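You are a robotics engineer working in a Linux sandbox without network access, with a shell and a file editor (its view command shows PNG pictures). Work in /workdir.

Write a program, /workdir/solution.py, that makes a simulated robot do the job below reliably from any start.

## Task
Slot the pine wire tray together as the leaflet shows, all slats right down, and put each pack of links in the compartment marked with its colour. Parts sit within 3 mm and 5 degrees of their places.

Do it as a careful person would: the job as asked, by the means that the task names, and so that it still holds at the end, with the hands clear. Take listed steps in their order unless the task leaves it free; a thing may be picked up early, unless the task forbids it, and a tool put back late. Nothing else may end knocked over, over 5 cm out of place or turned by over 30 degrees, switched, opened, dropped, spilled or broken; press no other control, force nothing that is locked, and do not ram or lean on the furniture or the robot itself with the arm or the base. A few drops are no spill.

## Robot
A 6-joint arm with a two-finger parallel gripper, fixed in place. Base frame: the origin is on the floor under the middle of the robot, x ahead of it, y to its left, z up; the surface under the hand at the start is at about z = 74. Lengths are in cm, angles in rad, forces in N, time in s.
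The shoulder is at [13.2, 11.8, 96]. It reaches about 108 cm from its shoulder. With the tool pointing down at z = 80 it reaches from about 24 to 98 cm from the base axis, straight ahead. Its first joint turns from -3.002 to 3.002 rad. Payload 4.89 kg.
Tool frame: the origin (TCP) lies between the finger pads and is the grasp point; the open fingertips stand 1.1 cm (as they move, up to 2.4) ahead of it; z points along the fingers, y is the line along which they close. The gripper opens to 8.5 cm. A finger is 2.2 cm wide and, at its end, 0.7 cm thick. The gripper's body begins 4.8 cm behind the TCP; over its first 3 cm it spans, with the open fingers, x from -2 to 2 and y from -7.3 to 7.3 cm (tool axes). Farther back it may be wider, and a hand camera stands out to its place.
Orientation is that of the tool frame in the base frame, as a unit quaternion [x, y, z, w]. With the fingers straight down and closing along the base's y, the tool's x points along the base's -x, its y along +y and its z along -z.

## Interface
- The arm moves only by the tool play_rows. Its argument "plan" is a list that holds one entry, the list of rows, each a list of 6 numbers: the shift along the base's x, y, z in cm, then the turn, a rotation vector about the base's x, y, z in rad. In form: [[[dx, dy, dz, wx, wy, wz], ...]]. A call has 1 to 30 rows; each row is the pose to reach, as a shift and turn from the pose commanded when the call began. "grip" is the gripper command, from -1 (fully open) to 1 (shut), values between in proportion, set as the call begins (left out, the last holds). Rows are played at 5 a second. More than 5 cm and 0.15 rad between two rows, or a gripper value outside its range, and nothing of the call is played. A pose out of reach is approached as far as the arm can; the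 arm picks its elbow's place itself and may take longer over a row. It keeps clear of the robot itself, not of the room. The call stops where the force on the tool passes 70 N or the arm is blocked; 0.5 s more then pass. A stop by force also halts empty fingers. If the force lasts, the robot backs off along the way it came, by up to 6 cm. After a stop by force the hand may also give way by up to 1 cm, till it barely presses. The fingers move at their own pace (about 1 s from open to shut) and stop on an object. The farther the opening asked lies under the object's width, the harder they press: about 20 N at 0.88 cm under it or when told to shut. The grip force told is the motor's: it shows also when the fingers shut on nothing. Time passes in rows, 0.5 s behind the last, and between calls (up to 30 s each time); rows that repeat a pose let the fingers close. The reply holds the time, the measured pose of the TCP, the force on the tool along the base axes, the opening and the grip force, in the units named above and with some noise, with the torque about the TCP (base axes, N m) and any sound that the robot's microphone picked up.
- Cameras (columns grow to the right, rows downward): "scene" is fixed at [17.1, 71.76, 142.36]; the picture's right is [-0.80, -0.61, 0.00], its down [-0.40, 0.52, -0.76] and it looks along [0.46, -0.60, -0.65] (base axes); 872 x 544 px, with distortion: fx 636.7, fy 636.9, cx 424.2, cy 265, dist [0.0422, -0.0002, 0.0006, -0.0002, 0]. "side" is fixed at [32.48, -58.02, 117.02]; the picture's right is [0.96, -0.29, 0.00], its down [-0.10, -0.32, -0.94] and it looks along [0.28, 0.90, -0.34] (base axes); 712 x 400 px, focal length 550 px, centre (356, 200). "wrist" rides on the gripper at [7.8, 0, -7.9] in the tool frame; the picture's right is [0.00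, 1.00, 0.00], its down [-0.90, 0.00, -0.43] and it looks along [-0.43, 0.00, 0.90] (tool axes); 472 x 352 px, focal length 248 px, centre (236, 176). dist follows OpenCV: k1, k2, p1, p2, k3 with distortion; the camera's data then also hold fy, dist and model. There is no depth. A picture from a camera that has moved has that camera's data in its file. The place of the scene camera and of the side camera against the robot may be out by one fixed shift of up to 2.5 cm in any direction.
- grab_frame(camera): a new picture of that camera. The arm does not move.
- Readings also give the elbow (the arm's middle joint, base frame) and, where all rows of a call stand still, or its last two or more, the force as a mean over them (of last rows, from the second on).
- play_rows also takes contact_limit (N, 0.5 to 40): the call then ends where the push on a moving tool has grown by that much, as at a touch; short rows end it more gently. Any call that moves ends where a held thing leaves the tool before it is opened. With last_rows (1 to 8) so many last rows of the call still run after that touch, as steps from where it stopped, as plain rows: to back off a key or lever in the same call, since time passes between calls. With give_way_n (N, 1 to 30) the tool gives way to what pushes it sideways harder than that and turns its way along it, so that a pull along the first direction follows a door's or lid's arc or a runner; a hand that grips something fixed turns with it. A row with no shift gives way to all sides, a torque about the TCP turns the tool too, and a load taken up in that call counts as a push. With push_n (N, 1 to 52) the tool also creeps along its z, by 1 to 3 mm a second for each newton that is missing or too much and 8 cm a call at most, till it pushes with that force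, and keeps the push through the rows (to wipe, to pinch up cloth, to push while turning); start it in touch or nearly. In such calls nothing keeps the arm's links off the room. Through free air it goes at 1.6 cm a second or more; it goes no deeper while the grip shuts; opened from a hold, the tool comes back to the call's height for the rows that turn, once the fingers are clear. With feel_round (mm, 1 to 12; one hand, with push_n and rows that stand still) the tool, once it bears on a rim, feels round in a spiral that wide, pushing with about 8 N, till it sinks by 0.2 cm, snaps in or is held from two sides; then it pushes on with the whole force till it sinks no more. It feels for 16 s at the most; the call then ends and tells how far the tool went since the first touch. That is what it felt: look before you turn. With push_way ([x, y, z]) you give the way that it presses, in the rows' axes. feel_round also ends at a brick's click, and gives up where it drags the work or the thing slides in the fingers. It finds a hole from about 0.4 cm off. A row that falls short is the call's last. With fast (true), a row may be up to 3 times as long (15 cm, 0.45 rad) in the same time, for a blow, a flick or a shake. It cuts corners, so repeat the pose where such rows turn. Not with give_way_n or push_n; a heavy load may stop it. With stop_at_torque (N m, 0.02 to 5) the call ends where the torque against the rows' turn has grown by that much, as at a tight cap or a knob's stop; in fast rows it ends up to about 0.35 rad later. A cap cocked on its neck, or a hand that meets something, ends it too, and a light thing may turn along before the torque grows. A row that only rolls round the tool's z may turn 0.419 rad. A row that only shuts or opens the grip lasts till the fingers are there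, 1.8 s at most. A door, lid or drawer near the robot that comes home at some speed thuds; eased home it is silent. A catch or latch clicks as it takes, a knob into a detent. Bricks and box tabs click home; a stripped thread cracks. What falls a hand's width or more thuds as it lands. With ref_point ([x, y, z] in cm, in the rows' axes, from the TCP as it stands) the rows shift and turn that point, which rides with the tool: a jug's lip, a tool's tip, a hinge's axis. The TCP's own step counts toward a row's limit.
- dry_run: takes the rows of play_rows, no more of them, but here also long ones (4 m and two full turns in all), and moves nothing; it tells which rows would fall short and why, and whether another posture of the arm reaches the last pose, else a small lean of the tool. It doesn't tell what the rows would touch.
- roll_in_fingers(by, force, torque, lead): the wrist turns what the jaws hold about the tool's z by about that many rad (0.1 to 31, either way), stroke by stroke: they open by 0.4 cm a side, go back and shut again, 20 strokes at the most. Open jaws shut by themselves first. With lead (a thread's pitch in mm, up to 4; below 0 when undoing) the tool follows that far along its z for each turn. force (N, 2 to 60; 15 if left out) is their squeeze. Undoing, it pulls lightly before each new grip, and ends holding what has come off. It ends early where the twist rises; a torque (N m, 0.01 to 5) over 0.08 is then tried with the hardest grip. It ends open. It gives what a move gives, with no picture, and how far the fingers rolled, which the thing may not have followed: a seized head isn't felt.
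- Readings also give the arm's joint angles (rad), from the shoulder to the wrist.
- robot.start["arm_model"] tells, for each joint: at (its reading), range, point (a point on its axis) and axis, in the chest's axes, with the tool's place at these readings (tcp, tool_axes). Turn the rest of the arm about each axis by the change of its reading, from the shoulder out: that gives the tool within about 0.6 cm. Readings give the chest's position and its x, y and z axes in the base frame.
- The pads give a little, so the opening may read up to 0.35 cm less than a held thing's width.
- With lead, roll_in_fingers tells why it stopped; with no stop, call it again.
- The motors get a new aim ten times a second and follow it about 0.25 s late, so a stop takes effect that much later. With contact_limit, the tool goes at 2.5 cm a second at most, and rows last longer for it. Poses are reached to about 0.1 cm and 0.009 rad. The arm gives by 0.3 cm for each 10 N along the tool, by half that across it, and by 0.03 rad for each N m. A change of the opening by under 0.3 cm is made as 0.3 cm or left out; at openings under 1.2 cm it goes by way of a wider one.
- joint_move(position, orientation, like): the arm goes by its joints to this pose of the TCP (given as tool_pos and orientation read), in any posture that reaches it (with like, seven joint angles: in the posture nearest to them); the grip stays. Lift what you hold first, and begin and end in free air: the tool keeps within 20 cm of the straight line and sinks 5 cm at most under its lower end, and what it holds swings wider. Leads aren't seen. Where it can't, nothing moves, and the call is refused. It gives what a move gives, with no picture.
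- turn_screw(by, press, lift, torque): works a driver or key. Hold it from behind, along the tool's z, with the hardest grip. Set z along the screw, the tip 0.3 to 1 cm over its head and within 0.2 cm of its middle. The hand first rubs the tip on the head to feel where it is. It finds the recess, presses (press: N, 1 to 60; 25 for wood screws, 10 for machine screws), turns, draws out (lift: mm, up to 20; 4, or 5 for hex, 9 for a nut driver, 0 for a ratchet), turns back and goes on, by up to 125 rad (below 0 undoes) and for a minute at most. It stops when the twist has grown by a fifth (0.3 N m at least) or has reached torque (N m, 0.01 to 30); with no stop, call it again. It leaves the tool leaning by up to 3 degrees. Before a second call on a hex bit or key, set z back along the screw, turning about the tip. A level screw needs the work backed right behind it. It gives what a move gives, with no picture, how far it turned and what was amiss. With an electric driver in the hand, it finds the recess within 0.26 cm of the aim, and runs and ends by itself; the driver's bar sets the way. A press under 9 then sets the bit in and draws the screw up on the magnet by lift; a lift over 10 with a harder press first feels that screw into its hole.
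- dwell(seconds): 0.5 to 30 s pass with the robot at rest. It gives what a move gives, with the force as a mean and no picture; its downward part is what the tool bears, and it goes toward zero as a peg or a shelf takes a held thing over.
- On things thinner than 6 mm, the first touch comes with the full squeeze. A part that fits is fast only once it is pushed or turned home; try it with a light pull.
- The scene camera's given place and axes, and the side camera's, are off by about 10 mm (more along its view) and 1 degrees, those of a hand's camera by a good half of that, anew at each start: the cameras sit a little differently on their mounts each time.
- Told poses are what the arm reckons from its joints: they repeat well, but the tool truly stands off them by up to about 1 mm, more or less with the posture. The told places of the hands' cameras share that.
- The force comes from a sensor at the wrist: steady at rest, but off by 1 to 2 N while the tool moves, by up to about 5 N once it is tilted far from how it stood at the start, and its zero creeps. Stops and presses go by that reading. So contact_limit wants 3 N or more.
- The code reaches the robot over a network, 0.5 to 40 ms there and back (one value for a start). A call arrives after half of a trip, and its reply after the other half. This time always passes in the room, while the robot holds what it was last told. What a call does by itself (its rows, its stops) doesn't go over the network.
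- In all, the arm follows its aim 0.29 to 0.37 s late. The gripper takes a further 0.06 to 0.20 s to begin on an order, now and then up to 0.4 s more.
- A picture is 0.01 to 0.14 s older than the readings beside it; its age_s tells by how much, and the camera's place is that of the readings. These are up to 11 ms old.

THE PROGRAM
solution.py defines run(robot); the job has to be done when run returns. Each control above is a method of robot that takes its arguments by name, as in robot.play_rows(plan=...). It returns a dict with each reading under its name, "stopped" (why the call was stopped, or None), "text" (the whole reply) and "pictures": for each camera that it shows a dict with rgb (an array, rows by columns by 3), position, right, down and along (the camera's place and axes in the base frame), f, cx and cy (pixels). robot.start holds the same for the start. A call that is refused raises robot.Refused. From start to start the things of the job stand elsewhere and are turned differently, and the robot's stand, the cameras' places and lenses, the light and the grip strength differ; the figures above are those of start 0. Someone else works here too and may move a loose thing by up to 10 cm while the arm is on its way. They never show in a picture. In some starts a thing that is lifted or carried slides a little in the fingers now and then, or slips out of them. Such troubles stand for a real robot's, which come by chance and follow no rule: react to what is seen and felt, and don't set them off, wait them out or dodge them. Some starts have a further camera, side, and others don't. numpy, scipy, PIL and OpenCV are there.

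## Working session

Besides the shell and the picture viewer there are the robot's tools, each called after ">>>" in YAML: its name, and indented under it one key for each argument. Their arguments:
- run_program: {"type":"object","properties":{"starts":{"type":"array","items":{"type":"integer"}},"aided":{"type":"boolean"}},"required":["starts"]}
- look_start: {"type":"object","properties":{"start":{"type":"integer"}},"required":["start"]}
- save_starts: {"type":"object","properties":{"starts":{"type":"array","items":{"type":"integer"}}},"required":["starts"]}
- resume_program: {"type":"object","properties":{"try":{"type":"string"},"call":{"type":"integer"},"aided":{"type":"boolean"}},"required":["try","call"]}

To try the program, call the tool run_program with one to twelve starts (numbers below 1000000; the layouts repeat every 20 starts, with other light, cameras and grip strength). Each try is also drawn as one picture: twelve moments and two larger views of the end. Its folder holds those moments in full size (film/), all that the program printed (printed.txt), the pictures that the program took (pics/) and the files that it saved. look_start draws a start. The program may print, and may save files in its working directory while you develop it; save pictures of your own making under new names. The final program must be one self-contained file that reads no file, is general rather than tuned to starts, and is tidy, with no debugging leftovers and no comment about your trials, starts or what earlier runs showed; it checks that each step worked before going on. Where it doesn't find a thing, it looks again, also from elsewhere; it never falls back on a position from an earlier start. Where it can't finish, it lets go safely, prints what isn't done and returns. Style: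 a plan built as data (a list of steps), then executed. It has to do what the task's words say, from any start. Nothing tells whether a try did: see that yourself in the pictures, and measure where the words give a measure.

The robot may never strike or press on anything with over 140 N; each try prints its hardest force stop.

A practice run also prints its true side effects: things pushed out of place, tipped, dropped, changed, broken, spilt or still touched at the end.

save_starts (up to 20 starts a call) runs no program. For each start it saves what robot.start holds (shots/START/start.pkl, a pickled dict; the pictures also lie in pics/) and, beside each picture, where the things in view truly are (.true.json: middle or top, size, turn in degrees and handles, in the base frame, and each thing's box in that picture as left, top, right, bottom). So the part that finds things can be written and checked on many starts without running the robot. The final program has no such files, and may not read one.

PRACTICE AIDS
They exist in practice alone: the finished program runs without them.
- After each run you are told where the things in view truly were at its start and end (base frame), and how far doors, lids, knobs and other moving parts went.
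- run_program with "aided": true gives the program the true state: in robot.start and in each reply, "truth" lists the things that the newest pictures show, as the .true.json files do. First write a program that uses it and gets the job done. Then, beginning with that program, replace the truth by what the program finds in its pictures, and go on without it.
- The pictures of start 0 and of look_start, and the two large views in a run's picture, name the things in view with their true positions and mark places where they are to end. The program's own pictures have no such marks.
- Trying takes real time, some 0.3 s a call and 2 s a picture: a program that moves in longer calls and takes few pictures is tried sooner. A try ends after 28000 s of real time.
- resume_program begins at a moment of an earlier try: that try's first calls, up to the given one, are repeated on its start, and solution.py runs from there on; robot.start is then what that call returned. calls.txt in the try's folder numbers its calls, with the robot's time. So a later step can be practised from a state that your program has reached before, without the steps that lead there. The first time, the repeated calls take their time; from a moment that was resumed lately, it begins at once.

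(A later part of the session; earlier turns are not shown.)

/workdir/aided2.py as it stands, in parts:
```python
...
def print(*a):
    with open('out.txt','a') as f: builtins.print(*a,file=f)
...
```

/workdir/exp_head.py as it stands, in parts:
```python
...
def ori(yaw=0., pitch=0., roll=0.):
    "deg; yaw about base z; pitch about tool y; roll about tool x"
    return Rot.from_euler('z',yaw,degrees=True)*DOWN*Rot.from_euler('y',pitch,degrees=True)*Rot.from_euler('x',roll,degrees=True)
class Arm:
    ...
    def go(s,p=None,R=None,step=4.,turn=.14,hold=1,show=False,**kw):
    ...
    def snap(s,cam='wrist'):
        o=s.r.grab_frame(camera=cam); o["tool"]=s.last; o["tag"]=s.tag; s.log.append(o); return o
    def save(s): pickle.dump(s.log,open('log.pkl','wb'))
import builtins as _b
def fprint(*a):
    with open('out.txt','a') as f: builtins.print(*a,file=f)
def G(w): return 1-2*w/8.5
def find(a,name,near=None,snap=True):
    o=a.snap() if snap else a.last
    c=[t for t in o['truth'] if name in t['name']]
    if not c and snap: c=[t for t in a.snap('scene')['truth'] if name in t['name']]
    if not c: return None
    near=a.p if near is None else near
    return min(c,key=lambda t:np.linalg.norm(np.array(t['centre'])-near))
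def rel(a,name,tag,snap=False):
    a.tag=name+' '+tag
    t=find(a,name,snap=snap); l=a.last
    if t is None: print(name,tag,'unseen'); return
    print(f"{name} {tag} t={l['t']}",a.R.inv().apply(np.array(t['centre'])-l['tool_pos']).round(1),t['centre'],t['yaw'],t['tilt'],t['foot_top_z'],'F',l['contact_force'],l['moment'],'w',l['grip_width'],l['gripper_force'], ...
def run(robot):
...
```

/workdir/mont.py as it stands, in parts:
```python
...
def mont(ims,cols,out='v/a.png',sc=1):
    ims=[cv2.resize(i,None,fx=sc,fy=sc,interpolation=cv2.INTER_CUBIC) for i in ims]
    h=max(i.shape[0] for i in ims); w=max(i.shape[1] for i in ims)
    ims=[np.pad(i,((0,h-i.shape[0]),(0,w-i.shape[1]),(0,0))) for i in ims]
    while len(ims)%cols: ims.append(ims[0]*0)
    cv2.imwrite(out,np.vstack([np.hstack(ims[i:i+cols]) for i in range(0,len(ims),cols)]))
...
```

View /workdir/v/a.png

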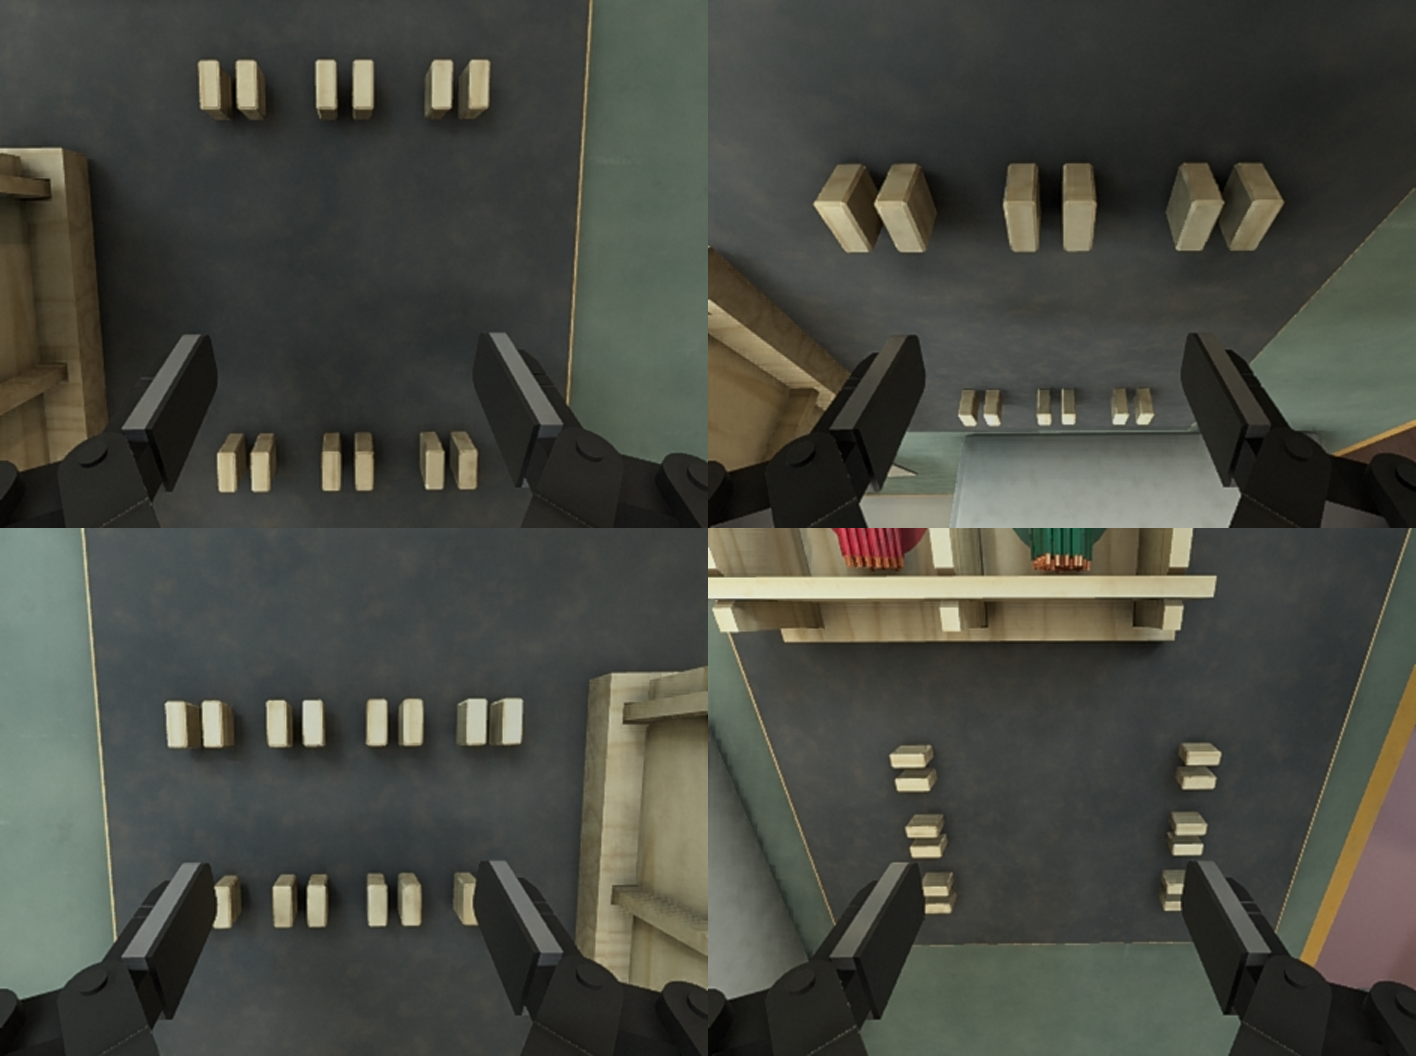

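```bash
cd /workdir; sed -i 's/import builtins as _b/import builtins/' exp_head.py solution.py; sed -i 's/^    print(f"{name}/    fprint(f"{name}/' exp_head.py solution.py;  cat >> solution.py <<'E'
    # pull a short slat out and tip it over on the table
    tip=lambda w:1.1+np.sqrt(5.75**2-(3.7-(8.54-w)/2)**2)-4.4
    q=F+[-1.9,11.4,4.3]
    a.go(q+[0,0,9],ori(0),grip=G(2)); a.go(q,step=1,hold=2); a.go(grip=1,hold=4); a.go(q+[0,0,8],step=.5); rel(a,'short','pulled',True)
    p=B+[-1.9,41,4.0]
    a.go(p+[0,0,9]); a.go(p,ori(0,0,20),step=1); a.go(grip=G(4),hold=4); a.go(p+[0,0,10]); a.go(R=ori(0),hold=5); rel(a,'short','flat',True)
    t=find(a,'short'); c=np.array(t['centre']); up=np.sign(c[1]-p[1]-ori(0,0,20).apply([0,0,4.3])[1]); fprint('top edge towards',up)
    p=c+[0,0,tip(5)-.3+.1]
    a.go(p+[0,0,5],grip=G(6.2),hold=4); a.go(p,step=.5,hold=2,contact_limit=5); a.go(grip=1,hold=5); rel(a,'short','edge',True)
    a.go(p+[0,0,9],step=1); rel(a,'short','edge lift')
    al=np.radians(45)
    R=Rot.from_euler('x',up*al)*ori(0)
    v=np.array([0,up*np.cos(al),np.sin(al)]); n=-R.apply([0,0,1])
    corner=B+[0,26.75+up*(2.25-1.13),1.6]
    s0=corner+n*.1; s0=s0-v*(s0[2]-75-.75)/v[2]
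    c=s0+2.5*v+.3*n
    p=c+n*(tip(5)-.2)
    a.go(p+[0,0,8],R,step=1.5,turn=.08); rel(a,'short','rolled',True)
    a.go(p,step=.5,hold=2,contact_limit=5); rel(a,'short','lean',True); a.snap('scene')
    a.go(grip=G(5.5),hold=4); rel(a,'short','open')
    a.go(p+n*4,step=.5); rel(a,'short','left',True)
    a.go(a.p+[0,0,8]); a.go(B+[0,26,14],ori(0)); rel(a,'short','look',True); a.snap('scene')
    t=find(a,'short'); c=np.array(t['centre']); al=np.radians(90-t['tilt']); v=np.array([0,up*np.cos(al),np.sin(al)])
    R=Rot.from_euler('x',-up*np.radians(40))*ori(0); z=R.apply([0,0,1])
    p=c+v*1.3-z*1.5
    a.go(p-z*5+[0,0,5],R,grip=G(2.4)); a.go(p-z*5); a.go(p,step=.5,hold=2,contact_limit=5); rel(a,'short','at',True); a.snap('scene')
    a.go(grip=1,hold=5); rel(a,'short','face',True)
    a.go(p+[0,0,8],step=.5); a.go(R=ori(0)); rel(a,'short','upright',True)
    a.go(B+[0,16,4.8],step=1) if 0 else None
    a.go(B+[0,16,9]); a.go(B+[0,16,4.4],step=.3,contact_limit=6); rel(a,'short','stand',True); a.go(grip=G(2),hold=4); a.go(B+[0,16,12],step=1); rel(a,'short','stood',True)
E
```

```text
(no output)
```

>>> resume_program:
  try: "006_start7"
  call: 231
  aided: true

```text
start 7: the program ran to its end; ended at 539 s after 94 calls; force stops 0; side effects: none; picture: runs/008_start7/film.png
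truly, at the start (base frame, cm): long notched slat middle [69.5, 46.0, 77.9], turned 0.0 degrees; long notched slat middle [69.5, 50.5, 77.9], turned 0.0 degrees; long notched slat middle [69.5, 55.0, 77.9], turned 0.0 degrees; short notched slat middle [69.5, 8.0, 77.5], turned -90.0 degrees; short notched slat middle [69.5, 4.0, 77.5], turned -90.0 degrees; short notched slat middle [69.5, 0.0, 77.5], turned -90.0 degrees; short notched slat middle [69.5, -4.0, 77.5], turned -90.0 degrees; red link pack middle [57.5, 23.5, 76.1], turned 0.0 degrees; blue link pack middle [51.3, 40.5, 75.7], turned -151.0 degrees; black link pack middle [57.5, 28.5, 76.1], turned 0.0 degrees; green link pack middle [52.3, 14.0, 75.9], turned -163.0 degrees; white link pack middle [57.5, 33.5, 76.1], turned 0.0 degrees; yellow link pack middle [50.0, 20.1, 75.1], turned 89.0 degrees; white face plate middle [79.0, -44.5, 75.7], turned -90.0 degrees
truly, at the end (base frame, cm): long notched slat middle [80.6, 26.0, 78.5], turned 90.0 degrees; long notched slat middle [73.0, 26.1, 78.5], turned 90.0 degrees; long notched slat middle [65.4, 26.0, 78.5], turned 90.0 degrees; short notched slat middle [69.9, 59.8, 75.7], turned 90.0 degrees; short notched slat middle [73.0, 14.6, 78.9], turned -90.0 degrees; short notched slat middle [73.0, 29.8, 78.9], turned -90.0 degrees; short notched slat middle [73.0, 22.2, 78.9], turned -90.0 degrees; red link pack middle [76.8, 33.6, 77.5], turned 90.0 degrees; blue link pack middle [77.0, 26.2, 77.5], turned -92.0 degrees; black link pack middle [76.7, 18.3, 77.5], turned 91.0 degrees; green link pack middle [57.6, 38.0, 76.1], turned 180.0 degrees; white link pack middle [57.4, 26.0, 76.1], turned 0.0 degrees; yellow link pack middle [69.2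, 18.3, 77.5], turned 90.0 degrees; grooved pine floor middle [73.0, 26.0, 75.7], turned -90.0 degrees; tray kit board middle [69.5, 26.0, 75.3], turned -90.0 degrees; wire tray leaflet middle [101.3, 10.5, 87.3], turned -81.0 degrees
STOP stopped in row 13: the arm was blocked (forearm on something outside); the commanded pose is now the measured one
```

```bash
cd /workdir; R=$(ls -d runs/* | tail -1); cut -c1-150 $R/out.txt; python3 -c "
import pickle;from mont import *
L=pickle.load(open('$R/log.pkl','rb'))
ims=[o['pictures']['scene']['rgb'][200:544,0:450,::-1] for o in L if 'scene' in o['pictures']]
mont(ims,3,'v/a.png',1)"
```

```text
0.6 2.44 [69.49, 50.61, 77.45] [0.9, -0.4, 2.7]
0.6 2.44 [69.5, 50.61, 77.44] [-1.1, -1.6, 6.7]
2.6 2.4 [69.51, 50.55, 77.42] [-0.5, -0.2, 3.4]
2.6 2.4 [69.51, 50.56, 77.42] [-1.8, -0.8, 7.4]
5.8 1.96 [69.48, 50.57, 76.96] [-0.1, 0.1, 3.0]
5.8 1.96 [69.48, 50.58, 76.95] [-1.8, -0.3, 8.1]
8.5 1.12 [69.45, 50.56, 76.1] [0.5, -0.3, 2.7]
8.5 1.12 [69.45, 50.58, 76.08] [-0.7, 0.0, 7.7]
green over t=429.1 [-0.1  0.  10. ] [69.2, 33.7, 77.5] -90.0 0 [76.4, 78.6] F [0.5, 0.3, -0.5] [-0.02, 0.07, 0.0] w 3.27 0.1 []
[69.24, 33.63, 79.74] [0.3, 0.4, 3.9]
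green grip t=435.9 [-0.1  0.   2.1] [69.2, 33.7, 77.5] -90.0 0 [76.4, 78.6] F [0.1, 0.2, 3.0] [0.05, 0.08, 0.02] w 2.55 36.4 []
[69.21, 33.64, 79.64] [0.1, 0.2, 3.0]
green lift t=438.4 [-0.1 -0.   2.1] [69.2, 33.7, 85.4] -90.0 0 [84.3, 86.5] F [0.5, 0.3, -1.3] [-0.02, 0.07, -0.01] w 2.55 37.1 []
green moved t=441.6 [-0.   0.   2.1] [57.5, 38.1, 85.1] 180.0 0 [83.9, 86.2] F [0.4, 0.1, -1.0] [0.01, 0.05, -0.01] w 2.55 37.0 []
green put t=447.9 [-0.1 -0.  12. ] [57.6, 38.0, 76.1] 180.0 0 [75.0, 77.2] F [0.6, 0.3, -0.7] [-0.02, 0.09, 0.0] w 3.34 0.0 []
white over t=451.1 [ 0.1  0.1 10. ] [69.1, 25.9, 77.5] 89.0 0 [76.4, 78.6] F [0.5, 0.2, -0.8] [-0.03, 0.08, 0.02] w 3.34 0.1 []
[69.19, 26.07, 79.72] [0.6, 1.6, 4.8]
white grip t=457.8 [ 0.1 -0.   2.1] [69.2, 26.0, 77.5] 90.0 0 [76.4, 78.6] F [0.4, 0.2, 2.4] [0.05, 0.2, 0.04] w 2.55 18.2 []
[69.19, 26.06, 79.59] [0.4, 0.2, 2.4]
white lift t=460.2 [ 0.1 -0.   2.1] [69.2, 25.9, 85.4] 90.0 0 [84.3, 86.6] F [0.5, 0.4, -1.4] [-0.03, 0.07, 0.0] w 2.55 19.3 []
white moved t=463.4 [ 0.  -0.1  2.1] [57.4, 26.0, 85.0] 0.0 0 [83.9, 86.2] F [0.7, -0.2, -1.5] [0.06, 0.11, 0.01] w 2.55 19.0 []
white put t=469.5 [ 0.1 -0.1 12.1] [57.4, 26.0, 76.1] 0.0 0 [75.0, 77.2] F [-0.1, 0.3, -1.2] [-0.03, -0.01, 0.0] w 3.27 0.1 []
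short pulled t=480.2 [-1.9 -0.1  1.8] [73.0, 37.4, 86.9] -90.0 0 [84.4, 89.4] F [1.0, 0.1, -1.2] [0.01, 0.15, 0.01] w 0.61 35.3 []
short flat t=488.9 [-1.7 -0.  12.3] [69.1, 66.8, 76.5] -91.0 0 [74.0, 79.0] F [0.0, -0.9, -1.7] [0.22, 0.02, 0.0] w 3.99 0.0 []
top edge towards 1.0
short edge t=496.6 [-0.2  0.6  1.8] [69.1, 67.2, 76.5] -90.0 19 [74.0, 78.9] F [0.2, -0.5, -0.6] [0.16, 0.02, 0.03] w 0.61 35.4 []
short edge lift t=499.3 [-0.2  0.6  1.8] [69.1, 67.2, 85.4] -90.0 19 [83.0, 87.9] F [-0.1, -0.1, -1.9] [0.1, 0.0, -0.01] w 0.61 36.6 []
short rolled t=502.1 [-0.2  0.6  1.8] [69.5, 54.6, 86.1] -91.0 64 [84.7, 87.5] F [-1.4, -1.0, -3.5] [0.47, -0.03, -0.17] w 0.61 35.4 []
short lean t=505.9 [-0.2  0.   1.9] [69.8, 54.7, 83.2] -88.0 65 [81.7, 84.7] F [-1.0, -1.8, -3.6] [0.54, -0.03, -0.12] w 0.61 35.6 []
short open t=508.4 [-0.1 -4.6  9.7] [69.9, 59.8, 75.7] 90.0 108 [74.2, 77.2] F [-0.9, -1.8, -3.5] [0.56, -0.01, -0.1] w 5.47 0.0 []
short left t=510.7 [-0.2 -2.2 11.4] [69.9, 59.8, 75.7] 90.0 108 [74.2, 77.2] F [-1.3, -1.4, -3.1] [0.48, -0.04, -0.14] w 5.47 0.0 []
short look t=514.5 [-0.4  7.8 13.3] [69.9, 59.8, 75.7] 90.0 108 [74.2, 77.2] F [0.2, 0.6, -0.8] [-0.05, 0.02, 0.04] w 5.47 0.2 []
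short at t=520.6 [-0.4  5.8 -1.2] [69.9, 59.8, 75.7] 90.0 108 [74.2, 77.2] F [1.5, 0.6, 0.1] [-0.04, 0.18, -0.04] w 2.36 0.1 []
short face t=522.9 [-0.4  5.8 -1.2] [69.9, 59.8, 75.7] 90.0 108 [74.2, 77.2] F [1.3, 0.6, 0.6] [-0.02, 0.17, -0.03] w 0.0 30.2 []
short upright t=528.7 [-0.4  5.2 10.8] [69.9, 59.8, 75.7] 90.0 108 [74.2, 77.2] F [-0.3, -1.2, -1.6] [0.25, -0.02, -0.01] w 0.0 29.8 []
short stand t=534.8 [-3.9 -4.8  2.5] [73.0, 29.8, 78.9] -90.0 0 [76.4, 81.4] F [-1.0, -0.6, -1.2] [0.16, -0.12, -0.03] w 0.0 29.9 []
short stood t=539.3 [-3.9 -4.7 10.2] [73.0, 29.8, 78.9] -90.0 0 [76.4, 81.4] F [-0.6, -0.6, -1.7] [0.19, -0.07, -0.03] w 2.01 0.0 []
```

View /workdir/v/a.png

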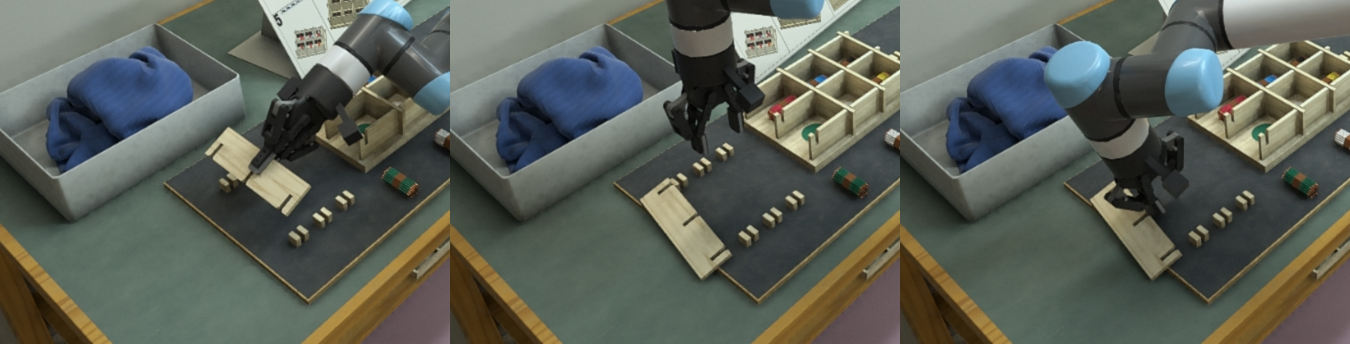

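```bash
cd /workdir; R=$(ls -d runs/* | tail -1); python3 -c "
import pickle;from mont import *
L=pickle.load(open('$R/log.pkl','rb'))
for o in L[6:]: print(o['tag'],o['tool']['tool_pos'],o['tool']['joint angles'],o['tool']['elbow'],o['tool']['stopped'])
ims=[o['pictures']['scene']['rgb'][...,::-1] for o in L if 'scene' in o['pictures']]
mont(ims[:1],1,'v/a.png',1)"
```

```text
short pulled [71.07, 37.46, 88.68] [0.344, 0.712, 0.0, 1.258, 1.97, 1.573, 0.349] [31.88, 9.99, 128.2] None
short flat [67.4, 66.84, 88.77] [0.606, 1.007, 0.0, 0.799, 2.011, 1.299, 0.641] [35.11, 21.0, 118.7] None
short flat [67.4, 66.84, 88.77] [0.606, 1.007, 0.0, 0.799, 2.011, 1.299, 0.641] [35.11, 21.0, 118.7] None
short edge [68.93, 66.64, 78.25] [0.595, 1.141, 0.0, 0.813, 2.155, 1.295, 0.628] [37.61, 22.2, 113.71] None
short rolled [69.31, 52.9, 86.92] [0.265, 0.929, 0.0, 1.475, 2.909, 0.515, 0.571] [38.61, 9.58, 121.5] None
short lean [69.62, 52.98, 83.99] [0.265, 0.99, 0.0, 1.459, 2.981, 0.518, 0.572] [40.1, 10.0, 119.4] stopped in row 13: the arm was blocked (forearm on something outside); the commanded pose is now the measured one
short lean [69.62, 52.98, 83.99] [0.265, 0.99, 0.0, 1.459, 2.981, 0.518, 0.572] [40.1, 10.0, 119.4] stopped in row 13: the arm was blocked (forearm on something outside); the commanded pose is now the measured one
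short left [69.52, 50.38, 82.5] [0.229, 0.99, 0.0, 1.506, 2.976, 0.497, 0.504] [40.39, 8.71, 119.41] None
short look [69.47, 52.03, 88.99] [0.524, 0.888, 0.0, 0.932, 1.819, 1.573, 0.518] [34.19, 17.11, 122.8] None
short look [69.47, 52.03, 88.99] [0.524, 0.888, 0.0, 0.932, 1.819, 1.573, 0.518] [34.19, 17.11, 122.8] None
short look [69.47, 52.03, 88.99] [0.524, 0.888, 0.0, 0.932, 1.819, 1.573, 0.518] [34.19, 17.11, 122.8] None
short at [69.54, 54.54, 78.51] [0.62, 1.19, 0.0, 0.595, 1.606, 1.82, 0.641] [37.7, 23.49, 111.8] None
short at [69.54, 54.54, 78.51] [0.62, 1.19, 0.0, 0.595, 1.606, 1.82, 0.641] [37.7, 23.49, 111.8] None
short face [69.54, 54.54, 78.51] [0.62, 1.19, 0.0, 0.595, 1.606, 1.82, 0.641] [37.7, 23.49, 111.8] None
short upright [69.5, 54.56, 86.5] [0.449, 0.845, 0.0, 1.178, 2.201, 1.227, 0.478] [34.31, 14.41, 124.19] None
short stand [69.08, 34.57, 81.42] [0.185, 0.689, 0.0, 1.599, 2.37, 1.19, 0.199] [32.5, 5.59, 128.79] None
short stood [69.13, 34.54, 89.08] [0.183, 0.583, 0.0, 1.548, 2.213, 1.19, 0.199] [28.9, 4.99, 131.49] None
```

View /workdir/v/a.png

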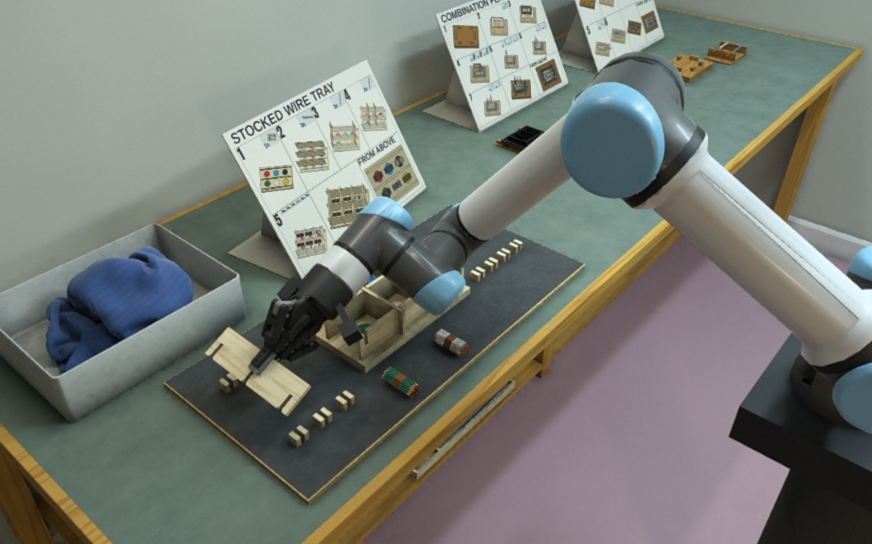

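```bash
cd /workdir && ls && cat base.py && cat aided2.py && cat exp_head.py
```

```text
aided2.py
base.py
cal0.npy
cal0.py
exp_head.py
mont.py
pics
rect.py
runs
shots
show.py
solution.py
start0
v
import numpy as np, pickle, time
from scipy.spatial.transform import Rotation as Rot
DOWN = Rot.from_quat([0,1,0,0])
def ori(yaw=0., pitch=0., roll=0.):
    "deg; yaw about base z; pitch about tool y; roll about tool x"
    return Rot.from_euler('z',yaw,degrees=True)*DOWN*Rot.from_euler('y',pitch,degrees=True)*Rot.from_euler('x',roll,degrees=True)
class Arm:
    def __init__(s, robot):
        s.r=robot; s.last=robot.start; s.sync(); s.log=[]; s.tag=""
    def sync(s):
        s.p=np.array(s.last['tool_pos'],float); s.R=Rot.from_quat(s.last['orientation'])
    def go(s,p=None,R=None,step=4.,turn=.14,hold=1,show=False,**kw):
        p=s.p if p is None else np.array(p,float); R=s.R if R is None else R
        while True:
            d=p-s.p; w=(R*s.R.inv()).as_rotvec()
            n=max(1,int(np.ceil(max(np.linalg.norm(d)/step,np.linalg.norm(w)/turn))))
            m=min(n,30-hold)
            rows=[list(map(float,np.r_[d,w]*k/n)) for k in range(1,m+1)]
            if m==n: rows+= [rows[-1]]*hold
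            s.last=s.r.play_rows(plan=[rows],**kw)
            if show: print(s.last['text'])
            if s.last['stopped']:
                print('STOP',s.last['stopped']); s.sync(); return s.last
            s.p=s.p+d*m/n; s.R=Rot.from_rotvec(w*m/n)*s.R
            if m==n: return s.last
    def st(s,tag=''):
        l=s.last
        print(tag,'t',l['t'],'cmd',np.round(s.p,2),'err',np.round(np.array(l['tool_pos'])-s.p,2),'rot',np.round((Rot.from_quat(l['orientation'])*s.R.inv()).as_rotvec(),3),'F',l['contact_force'],'M',l['moment'],'w',l['grip_width'],l['gripper_force'])
    def snap(s,cam='wrist'):
        o=s.r.grab_frame(camera=cam); o["tool"]=s.last; o["tag"]=s.tag; s.log.append(o); return o
    def save(s): pickle.dump(s.log,open('log.pkl','wb'))
import numpy as np, pickle, time
from scipy.spatial.transform import Rotation as Rot
DOWN = Rot.from_quat([0,1,0,0])
def ori(yaw=0., pitch=0., roll=0.):
    "deg; yaw about base z; pitch about tool y; roll about tool x"
    return Rot.from_euler('z',yaw,degrees=True)*DOWN*Rot.from_euler('y',pitch,degrees=True)*Rot.from_euler('x',roll,degrees=True)
class Arm:
    def __init__(s, robot):
        s.r=robot; s.last=robot.start; s.sync(); s.log=[]; s.tag=""
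    def sync(s):
        s.p=np.array(s.last['tool_pos'],float); s.R=Rot.from_quat(s.last['orientation'])
    def go(s,p=None,R=None,step=4.,turn=.14,hold=1,show=False,**kw):
        p=s.p if p is None else np.array(p,float); R=s.R if R is None else R
        while True:
            d=p-s.p; w=(R*s.R.inv()).as_rotvec()
            n=max(1,int(np.ceil(max(np.linalg.norm(d)/step,np.linalg.norm(w)/turn))))
            m=min(n,30-hold)
            rows=[list(map(float,np.r_[d,w]*k/n)) for k in range(1,m+1)]
            if m==n: rows+= [rows[-1]]*hold
            s.last=s.r.play_rows(plan=[rows],**kw)
            if show: print(s.last['text'])
            if s.last['stopped']:
                print('STOP',s.last['stopped']); s.sync(); return s.last
            s.p=s.p+d*m/n; s.R=Rot.from_rotvec(w*m/n)*s.R
            if m==n: return s.last
    def st(s,tag=''):
        l=s.last
        print(tag,'t',l['t'],'cmd',np.round(s.p,2),'err',np.round(np.array(l['tool_pos'])-s.p,2),'rot',np.round((Rot.from_quat(l['orientation'])*s.R.inv()).as_rotvec(),3),'F',l['contact_force'],'M',l['moment'],'w',l['grip_width'],l['gripper_force'])
    def snap(s,cam='wrist'):
        o=s.r.grab_frame(camera=cam); o["tool"]=s.last; o["tag"]=s.tag; s.log.append(o); return o
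    def save(s): pickle.dump(s.log,open('log.pkl','wb'))
import builtins
def print(*a):
    with open('out.txt','a') as f: builtins.print(*a,file=f)
def G(w): return 1-2*w/8.5
def find(a,name,near=None,snap=True):
    o=a.snap() if snap else a.last
    c=[t for t in o['truth'] if name in t['name']]
    if not c and snap: c=[t for t in a.snap('scene')['truth'] if name in t['name']]
    if not c: return None
    near=a.p if near is None else near
    return min(c,key=lambda t:np.linalg.norm(np.array(t['centre'])-near))
def rel(a,name,tag,snap=False):
    a.tag=name+' '+tag
    t=find(a,name,snap=snap); l=a.last
    if t is None: print(name,tag,'unseen'); return
    print(f"{name} {tag} t={l['t']}",a.R.inv().apply(np.array(t['centre'])-l['tool_pos']).round(1),t['centre'],t['yaw'],t['tilt'],t['foot_top_z'],'F',l['contact_force'],l['moment'],'w',l['grip_width'],l['gripper_force'],[k for k in l['text'].split('\n') if 'sound' in k or 'hear' in k])
def run(robot):
    a=Arm(robot)
    try: job(a,robot)
    finally: a.save()
def job(a,robot):
    T=robot.start['truth']
    L=sorted([t['centre'] for t in T if 'long' in t['name']],key=lambda c:c[1])
    B=np.array([L[0][0],L[0][1]-20,75.])
    def floor():
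        a.tag='floor'
        a.go(B+[-6,0,25],ori(0),grip=-1); t=find(a,'floor'); print('floor',t['centre'],t['yaw']); return np.array(t['centre'])+[0,0,.7]
    F=floor(); a.tag='cal'
    for p,R in [(F+[-4,0,12],ori(0)),(F+[-3,-2,12],ori(80,0)),(F+[0,0,16],ori(45,-20)),(F+[0,0,16],ori(-45,15)),(F+[-3,2,12],ori(-80,0))]:
        a.go(p,R,hold=2); a.snap()
    a.tag='rack'
    for y in (-24,24): a.go(B+[-3,y,25],ori(0)); a.snap()
    for name,k,src,dst,yaw,off,h in [('long',i,20+4.5*i,[7.6-7.6*i,0,-.8],90,0,4.8) for i in range(3)]+[('short',i,-18-4*i,[0,y,0],0,-1.9,4.3) for i,y in enumerate((11.4,-11.4,3.8,-3.8))]:
        p=B+[off,src,h]
        a.go(p+[-off,0,12],ori(0),grip=-1,hold=2); rel(a,name,'above',True)
        a.go(p+[0,0,5],ori(0),grip=G(2.0),hold=3)
        a.go(p,step=2,hold=2,contact_limit=6)
        a.go(grip=1,hold=5); rel(a,name,'grip',True)
        a.go(p+[0,0,9],step=1.5,hold=1); rel(a,name,'lift')
        q=F+dst+[off,0,h]
        a.go([q[0],q[1],p[2]+9],ori(yaw),step=2.5,turn=.12); rel(a,name,'over',True)
        if a.last['grip_width']<.3:
            a.snap('scene'); rel(a,name,'LOST',True); continue
        a.go(q+[0,0,1.2 if name=='long' else 5.4],step=1.5,hold=2,contact_limit=10); a.snap('scene'); rel(a,name,'hover',True)
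        a.go(q+[0,0,-.3],step=.3,hold=2,contact_limit=15); rel(a,name,'in')
        a.go(grip=G(1.6),hold=4)
        a.go(q+[0,0,9]); rel(a,name,'out')
    for col,dx,dy in [('black',1,-1),('white',-1,0),('green',-1,1),('yellow',-1,-1),('red',1,1),('blue',1,0)]:
        F=floor()
        t=find(a,col,snap=False) or find(a,col)
        for k in range(3):
            c=np.array(t['centre']); yaw=(t['yaw']+90)%180-90
            p=c+[0,0,2.3-.55]
            a.go(p+[0,0,9]+ori(yaw).apply([-5,5,0]),ori(yaw),grip=-1,hold=2); rel(a,col,'look1',True)
            a.go(p+[0,0,6],ori(yaw),grip=-1,hold=2); rel(a,col,'look2',True)
            t=find(a,col,snap=False) or find(a,col)
            if np.linalg.norm(c-t['centre'])<.3: break
            print('MOVED',c,t)
        if c[2]<75.3 and B[0]-16.5-c[0]<2.4: print('skip'); continue
        a.go(grip=G(3.5),hold=4)
        a.go(p,step=1.5,hold=2,contact_limit=6); rel(a,col,'down',True)
        a.go(grip=1,hold=5); rel(a,col,'grip',True)
        a.go([p[0],p[1],87],step=1.5); rel(a,col,'lift')
        q=F+[3.8*dx,7.6*dy,3.35]
        a.go([q[0],q[1],87],ori(90 if yaw>=0 else -90),step=2.5,turn=.12); rel(a,col,'over',True)
        if a.last['grip_width']<.3:
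            a.snap('scene'); rel(a,col,'LOST',True); continue
        a.go(q,step=.5,hold=2,contact_limit=5); rel(a,col,'in')
        a.go(grip=G(3.2),hold=4); rel(a,col,'open')
        a.go(q+[0,0,9],step=1.5); rel(a,col,'out',True)
    floor()
import numpy as np, pickle, time
from scipy.spatial.transform import Rotation as Rot
DOWN = Rot.from_quat([0,1,0,0])
def ori(yaw=0., pitch=0., roll=0.):
    "deg; yaw about base z; pitch about tool y; roll about tool x"
    return Rot.from_euler('z',yaw,degrees=True)*DOWN*Rot.from_euler('y',pitch,degrees=True)*Rot.from_euler('x',roll,degrees=True)
class Arm:
    def __init__(s, robot):
        s.r=robot; s.last=robot.start; s.sync(); s.log=[]; s.tag=""
    def sync(s):
        s.p=np.array(s.last['tool_pos'],float); s.R=Rot.from_quat(s.last['orientation'])
    def go(s,p=None,R=None,step=4.,turn=.14,hold=1,show=False,**kw):
        p=s.p if p is None else np.array(p,float); R=s.R if R is None else R
        while True:
            d=p-s.p; w=(R*s.R.inv()).as_rotvec()
            n=max(1,int(np.ceil(max(np.linalg.norm(d)/step,np.linalg.norm(w)/turn))))
            m=min(n,30-hold)
            rows=[list(map(float,np.r_[d,w]*k/n)) for k in range(1,m+1)]
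            if m==n: rows+= [rows[-1]]*hold
            s.last=s.r.play_rows(plan=[rows],**kw)
            if show: print(s.last['text'])
            if s.last['stopped']:
                print('STOP',s.last['stopped']); s.sync(); return s.last
            s.p=s.p+d*m/n; s.R=Rot.from_rotvec(w*m/n)*s.R
            if m==n: return s.last
    def st(s,tag=''):
        l=s.last
        print(tag,'t',l['t'],'cmd',np.round(s.p,2),'err',np.round(np.array(l['tool_pos'])-s.p,2),'rot',np.round((Rot.from_quat(l['orientation'])*s.R.inv()).as_rotvec(),3),'F',l['contact_force'],'M',l['moment'],'w',l['grip_width'],l['gripper_force'])
    def snap(s,cam='wrist'):
        o=s.r.grab_frame(camera=cam); o["tool"]=s.last; o["tag"]=s.tag; s.log.append(o); return o
    def save(s): pickle.dump(s.log,open('log.pkl','wb'))
import builtins
def fprint(*a):
    with open('out.txt','a') as f: builtins.print(*a,file=f)
def G(w): return 1-2*w/8.5
def find(a,name,near=None,snap=True):
    o=a.snap() if snap else a.last
    c=[t for t in o['truth'] if name in t['name']]
    if not c and snap: c=[t for t in a.snap('scene')['truth'] if name in t['name']]
    if not c: return None
    near=a.p if near is None else near
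    return min(c,key=lambda t:np.linalg.norm(np.array(t['centre'])-near))
def rel(a,name,tag,snap=False):
    a.tag=name+' '+tag
    t=find(a,name,snap=snap); l=a.last
    if t is None: print(name,tag,'unseen'); return
    fprint(f"{name} {tag} t={l['t']}",a.R.inv().apply(np.array(t['centre'])-l['tool_pos']).round(1),t['centre'],t['yaw'],t['tilt'],t['foot_top_z'],'F',l['contact_force'],l['moment'],'w',l['grip_width'],l['gripper_force'],[k for k in l['text'].split('\n') if 'sound' in k or 'hear' in k])
def run(robot):
    a=Arm(robot)
    try: job(a,robot)
    finally: a.save()
def job(a,robot):
```

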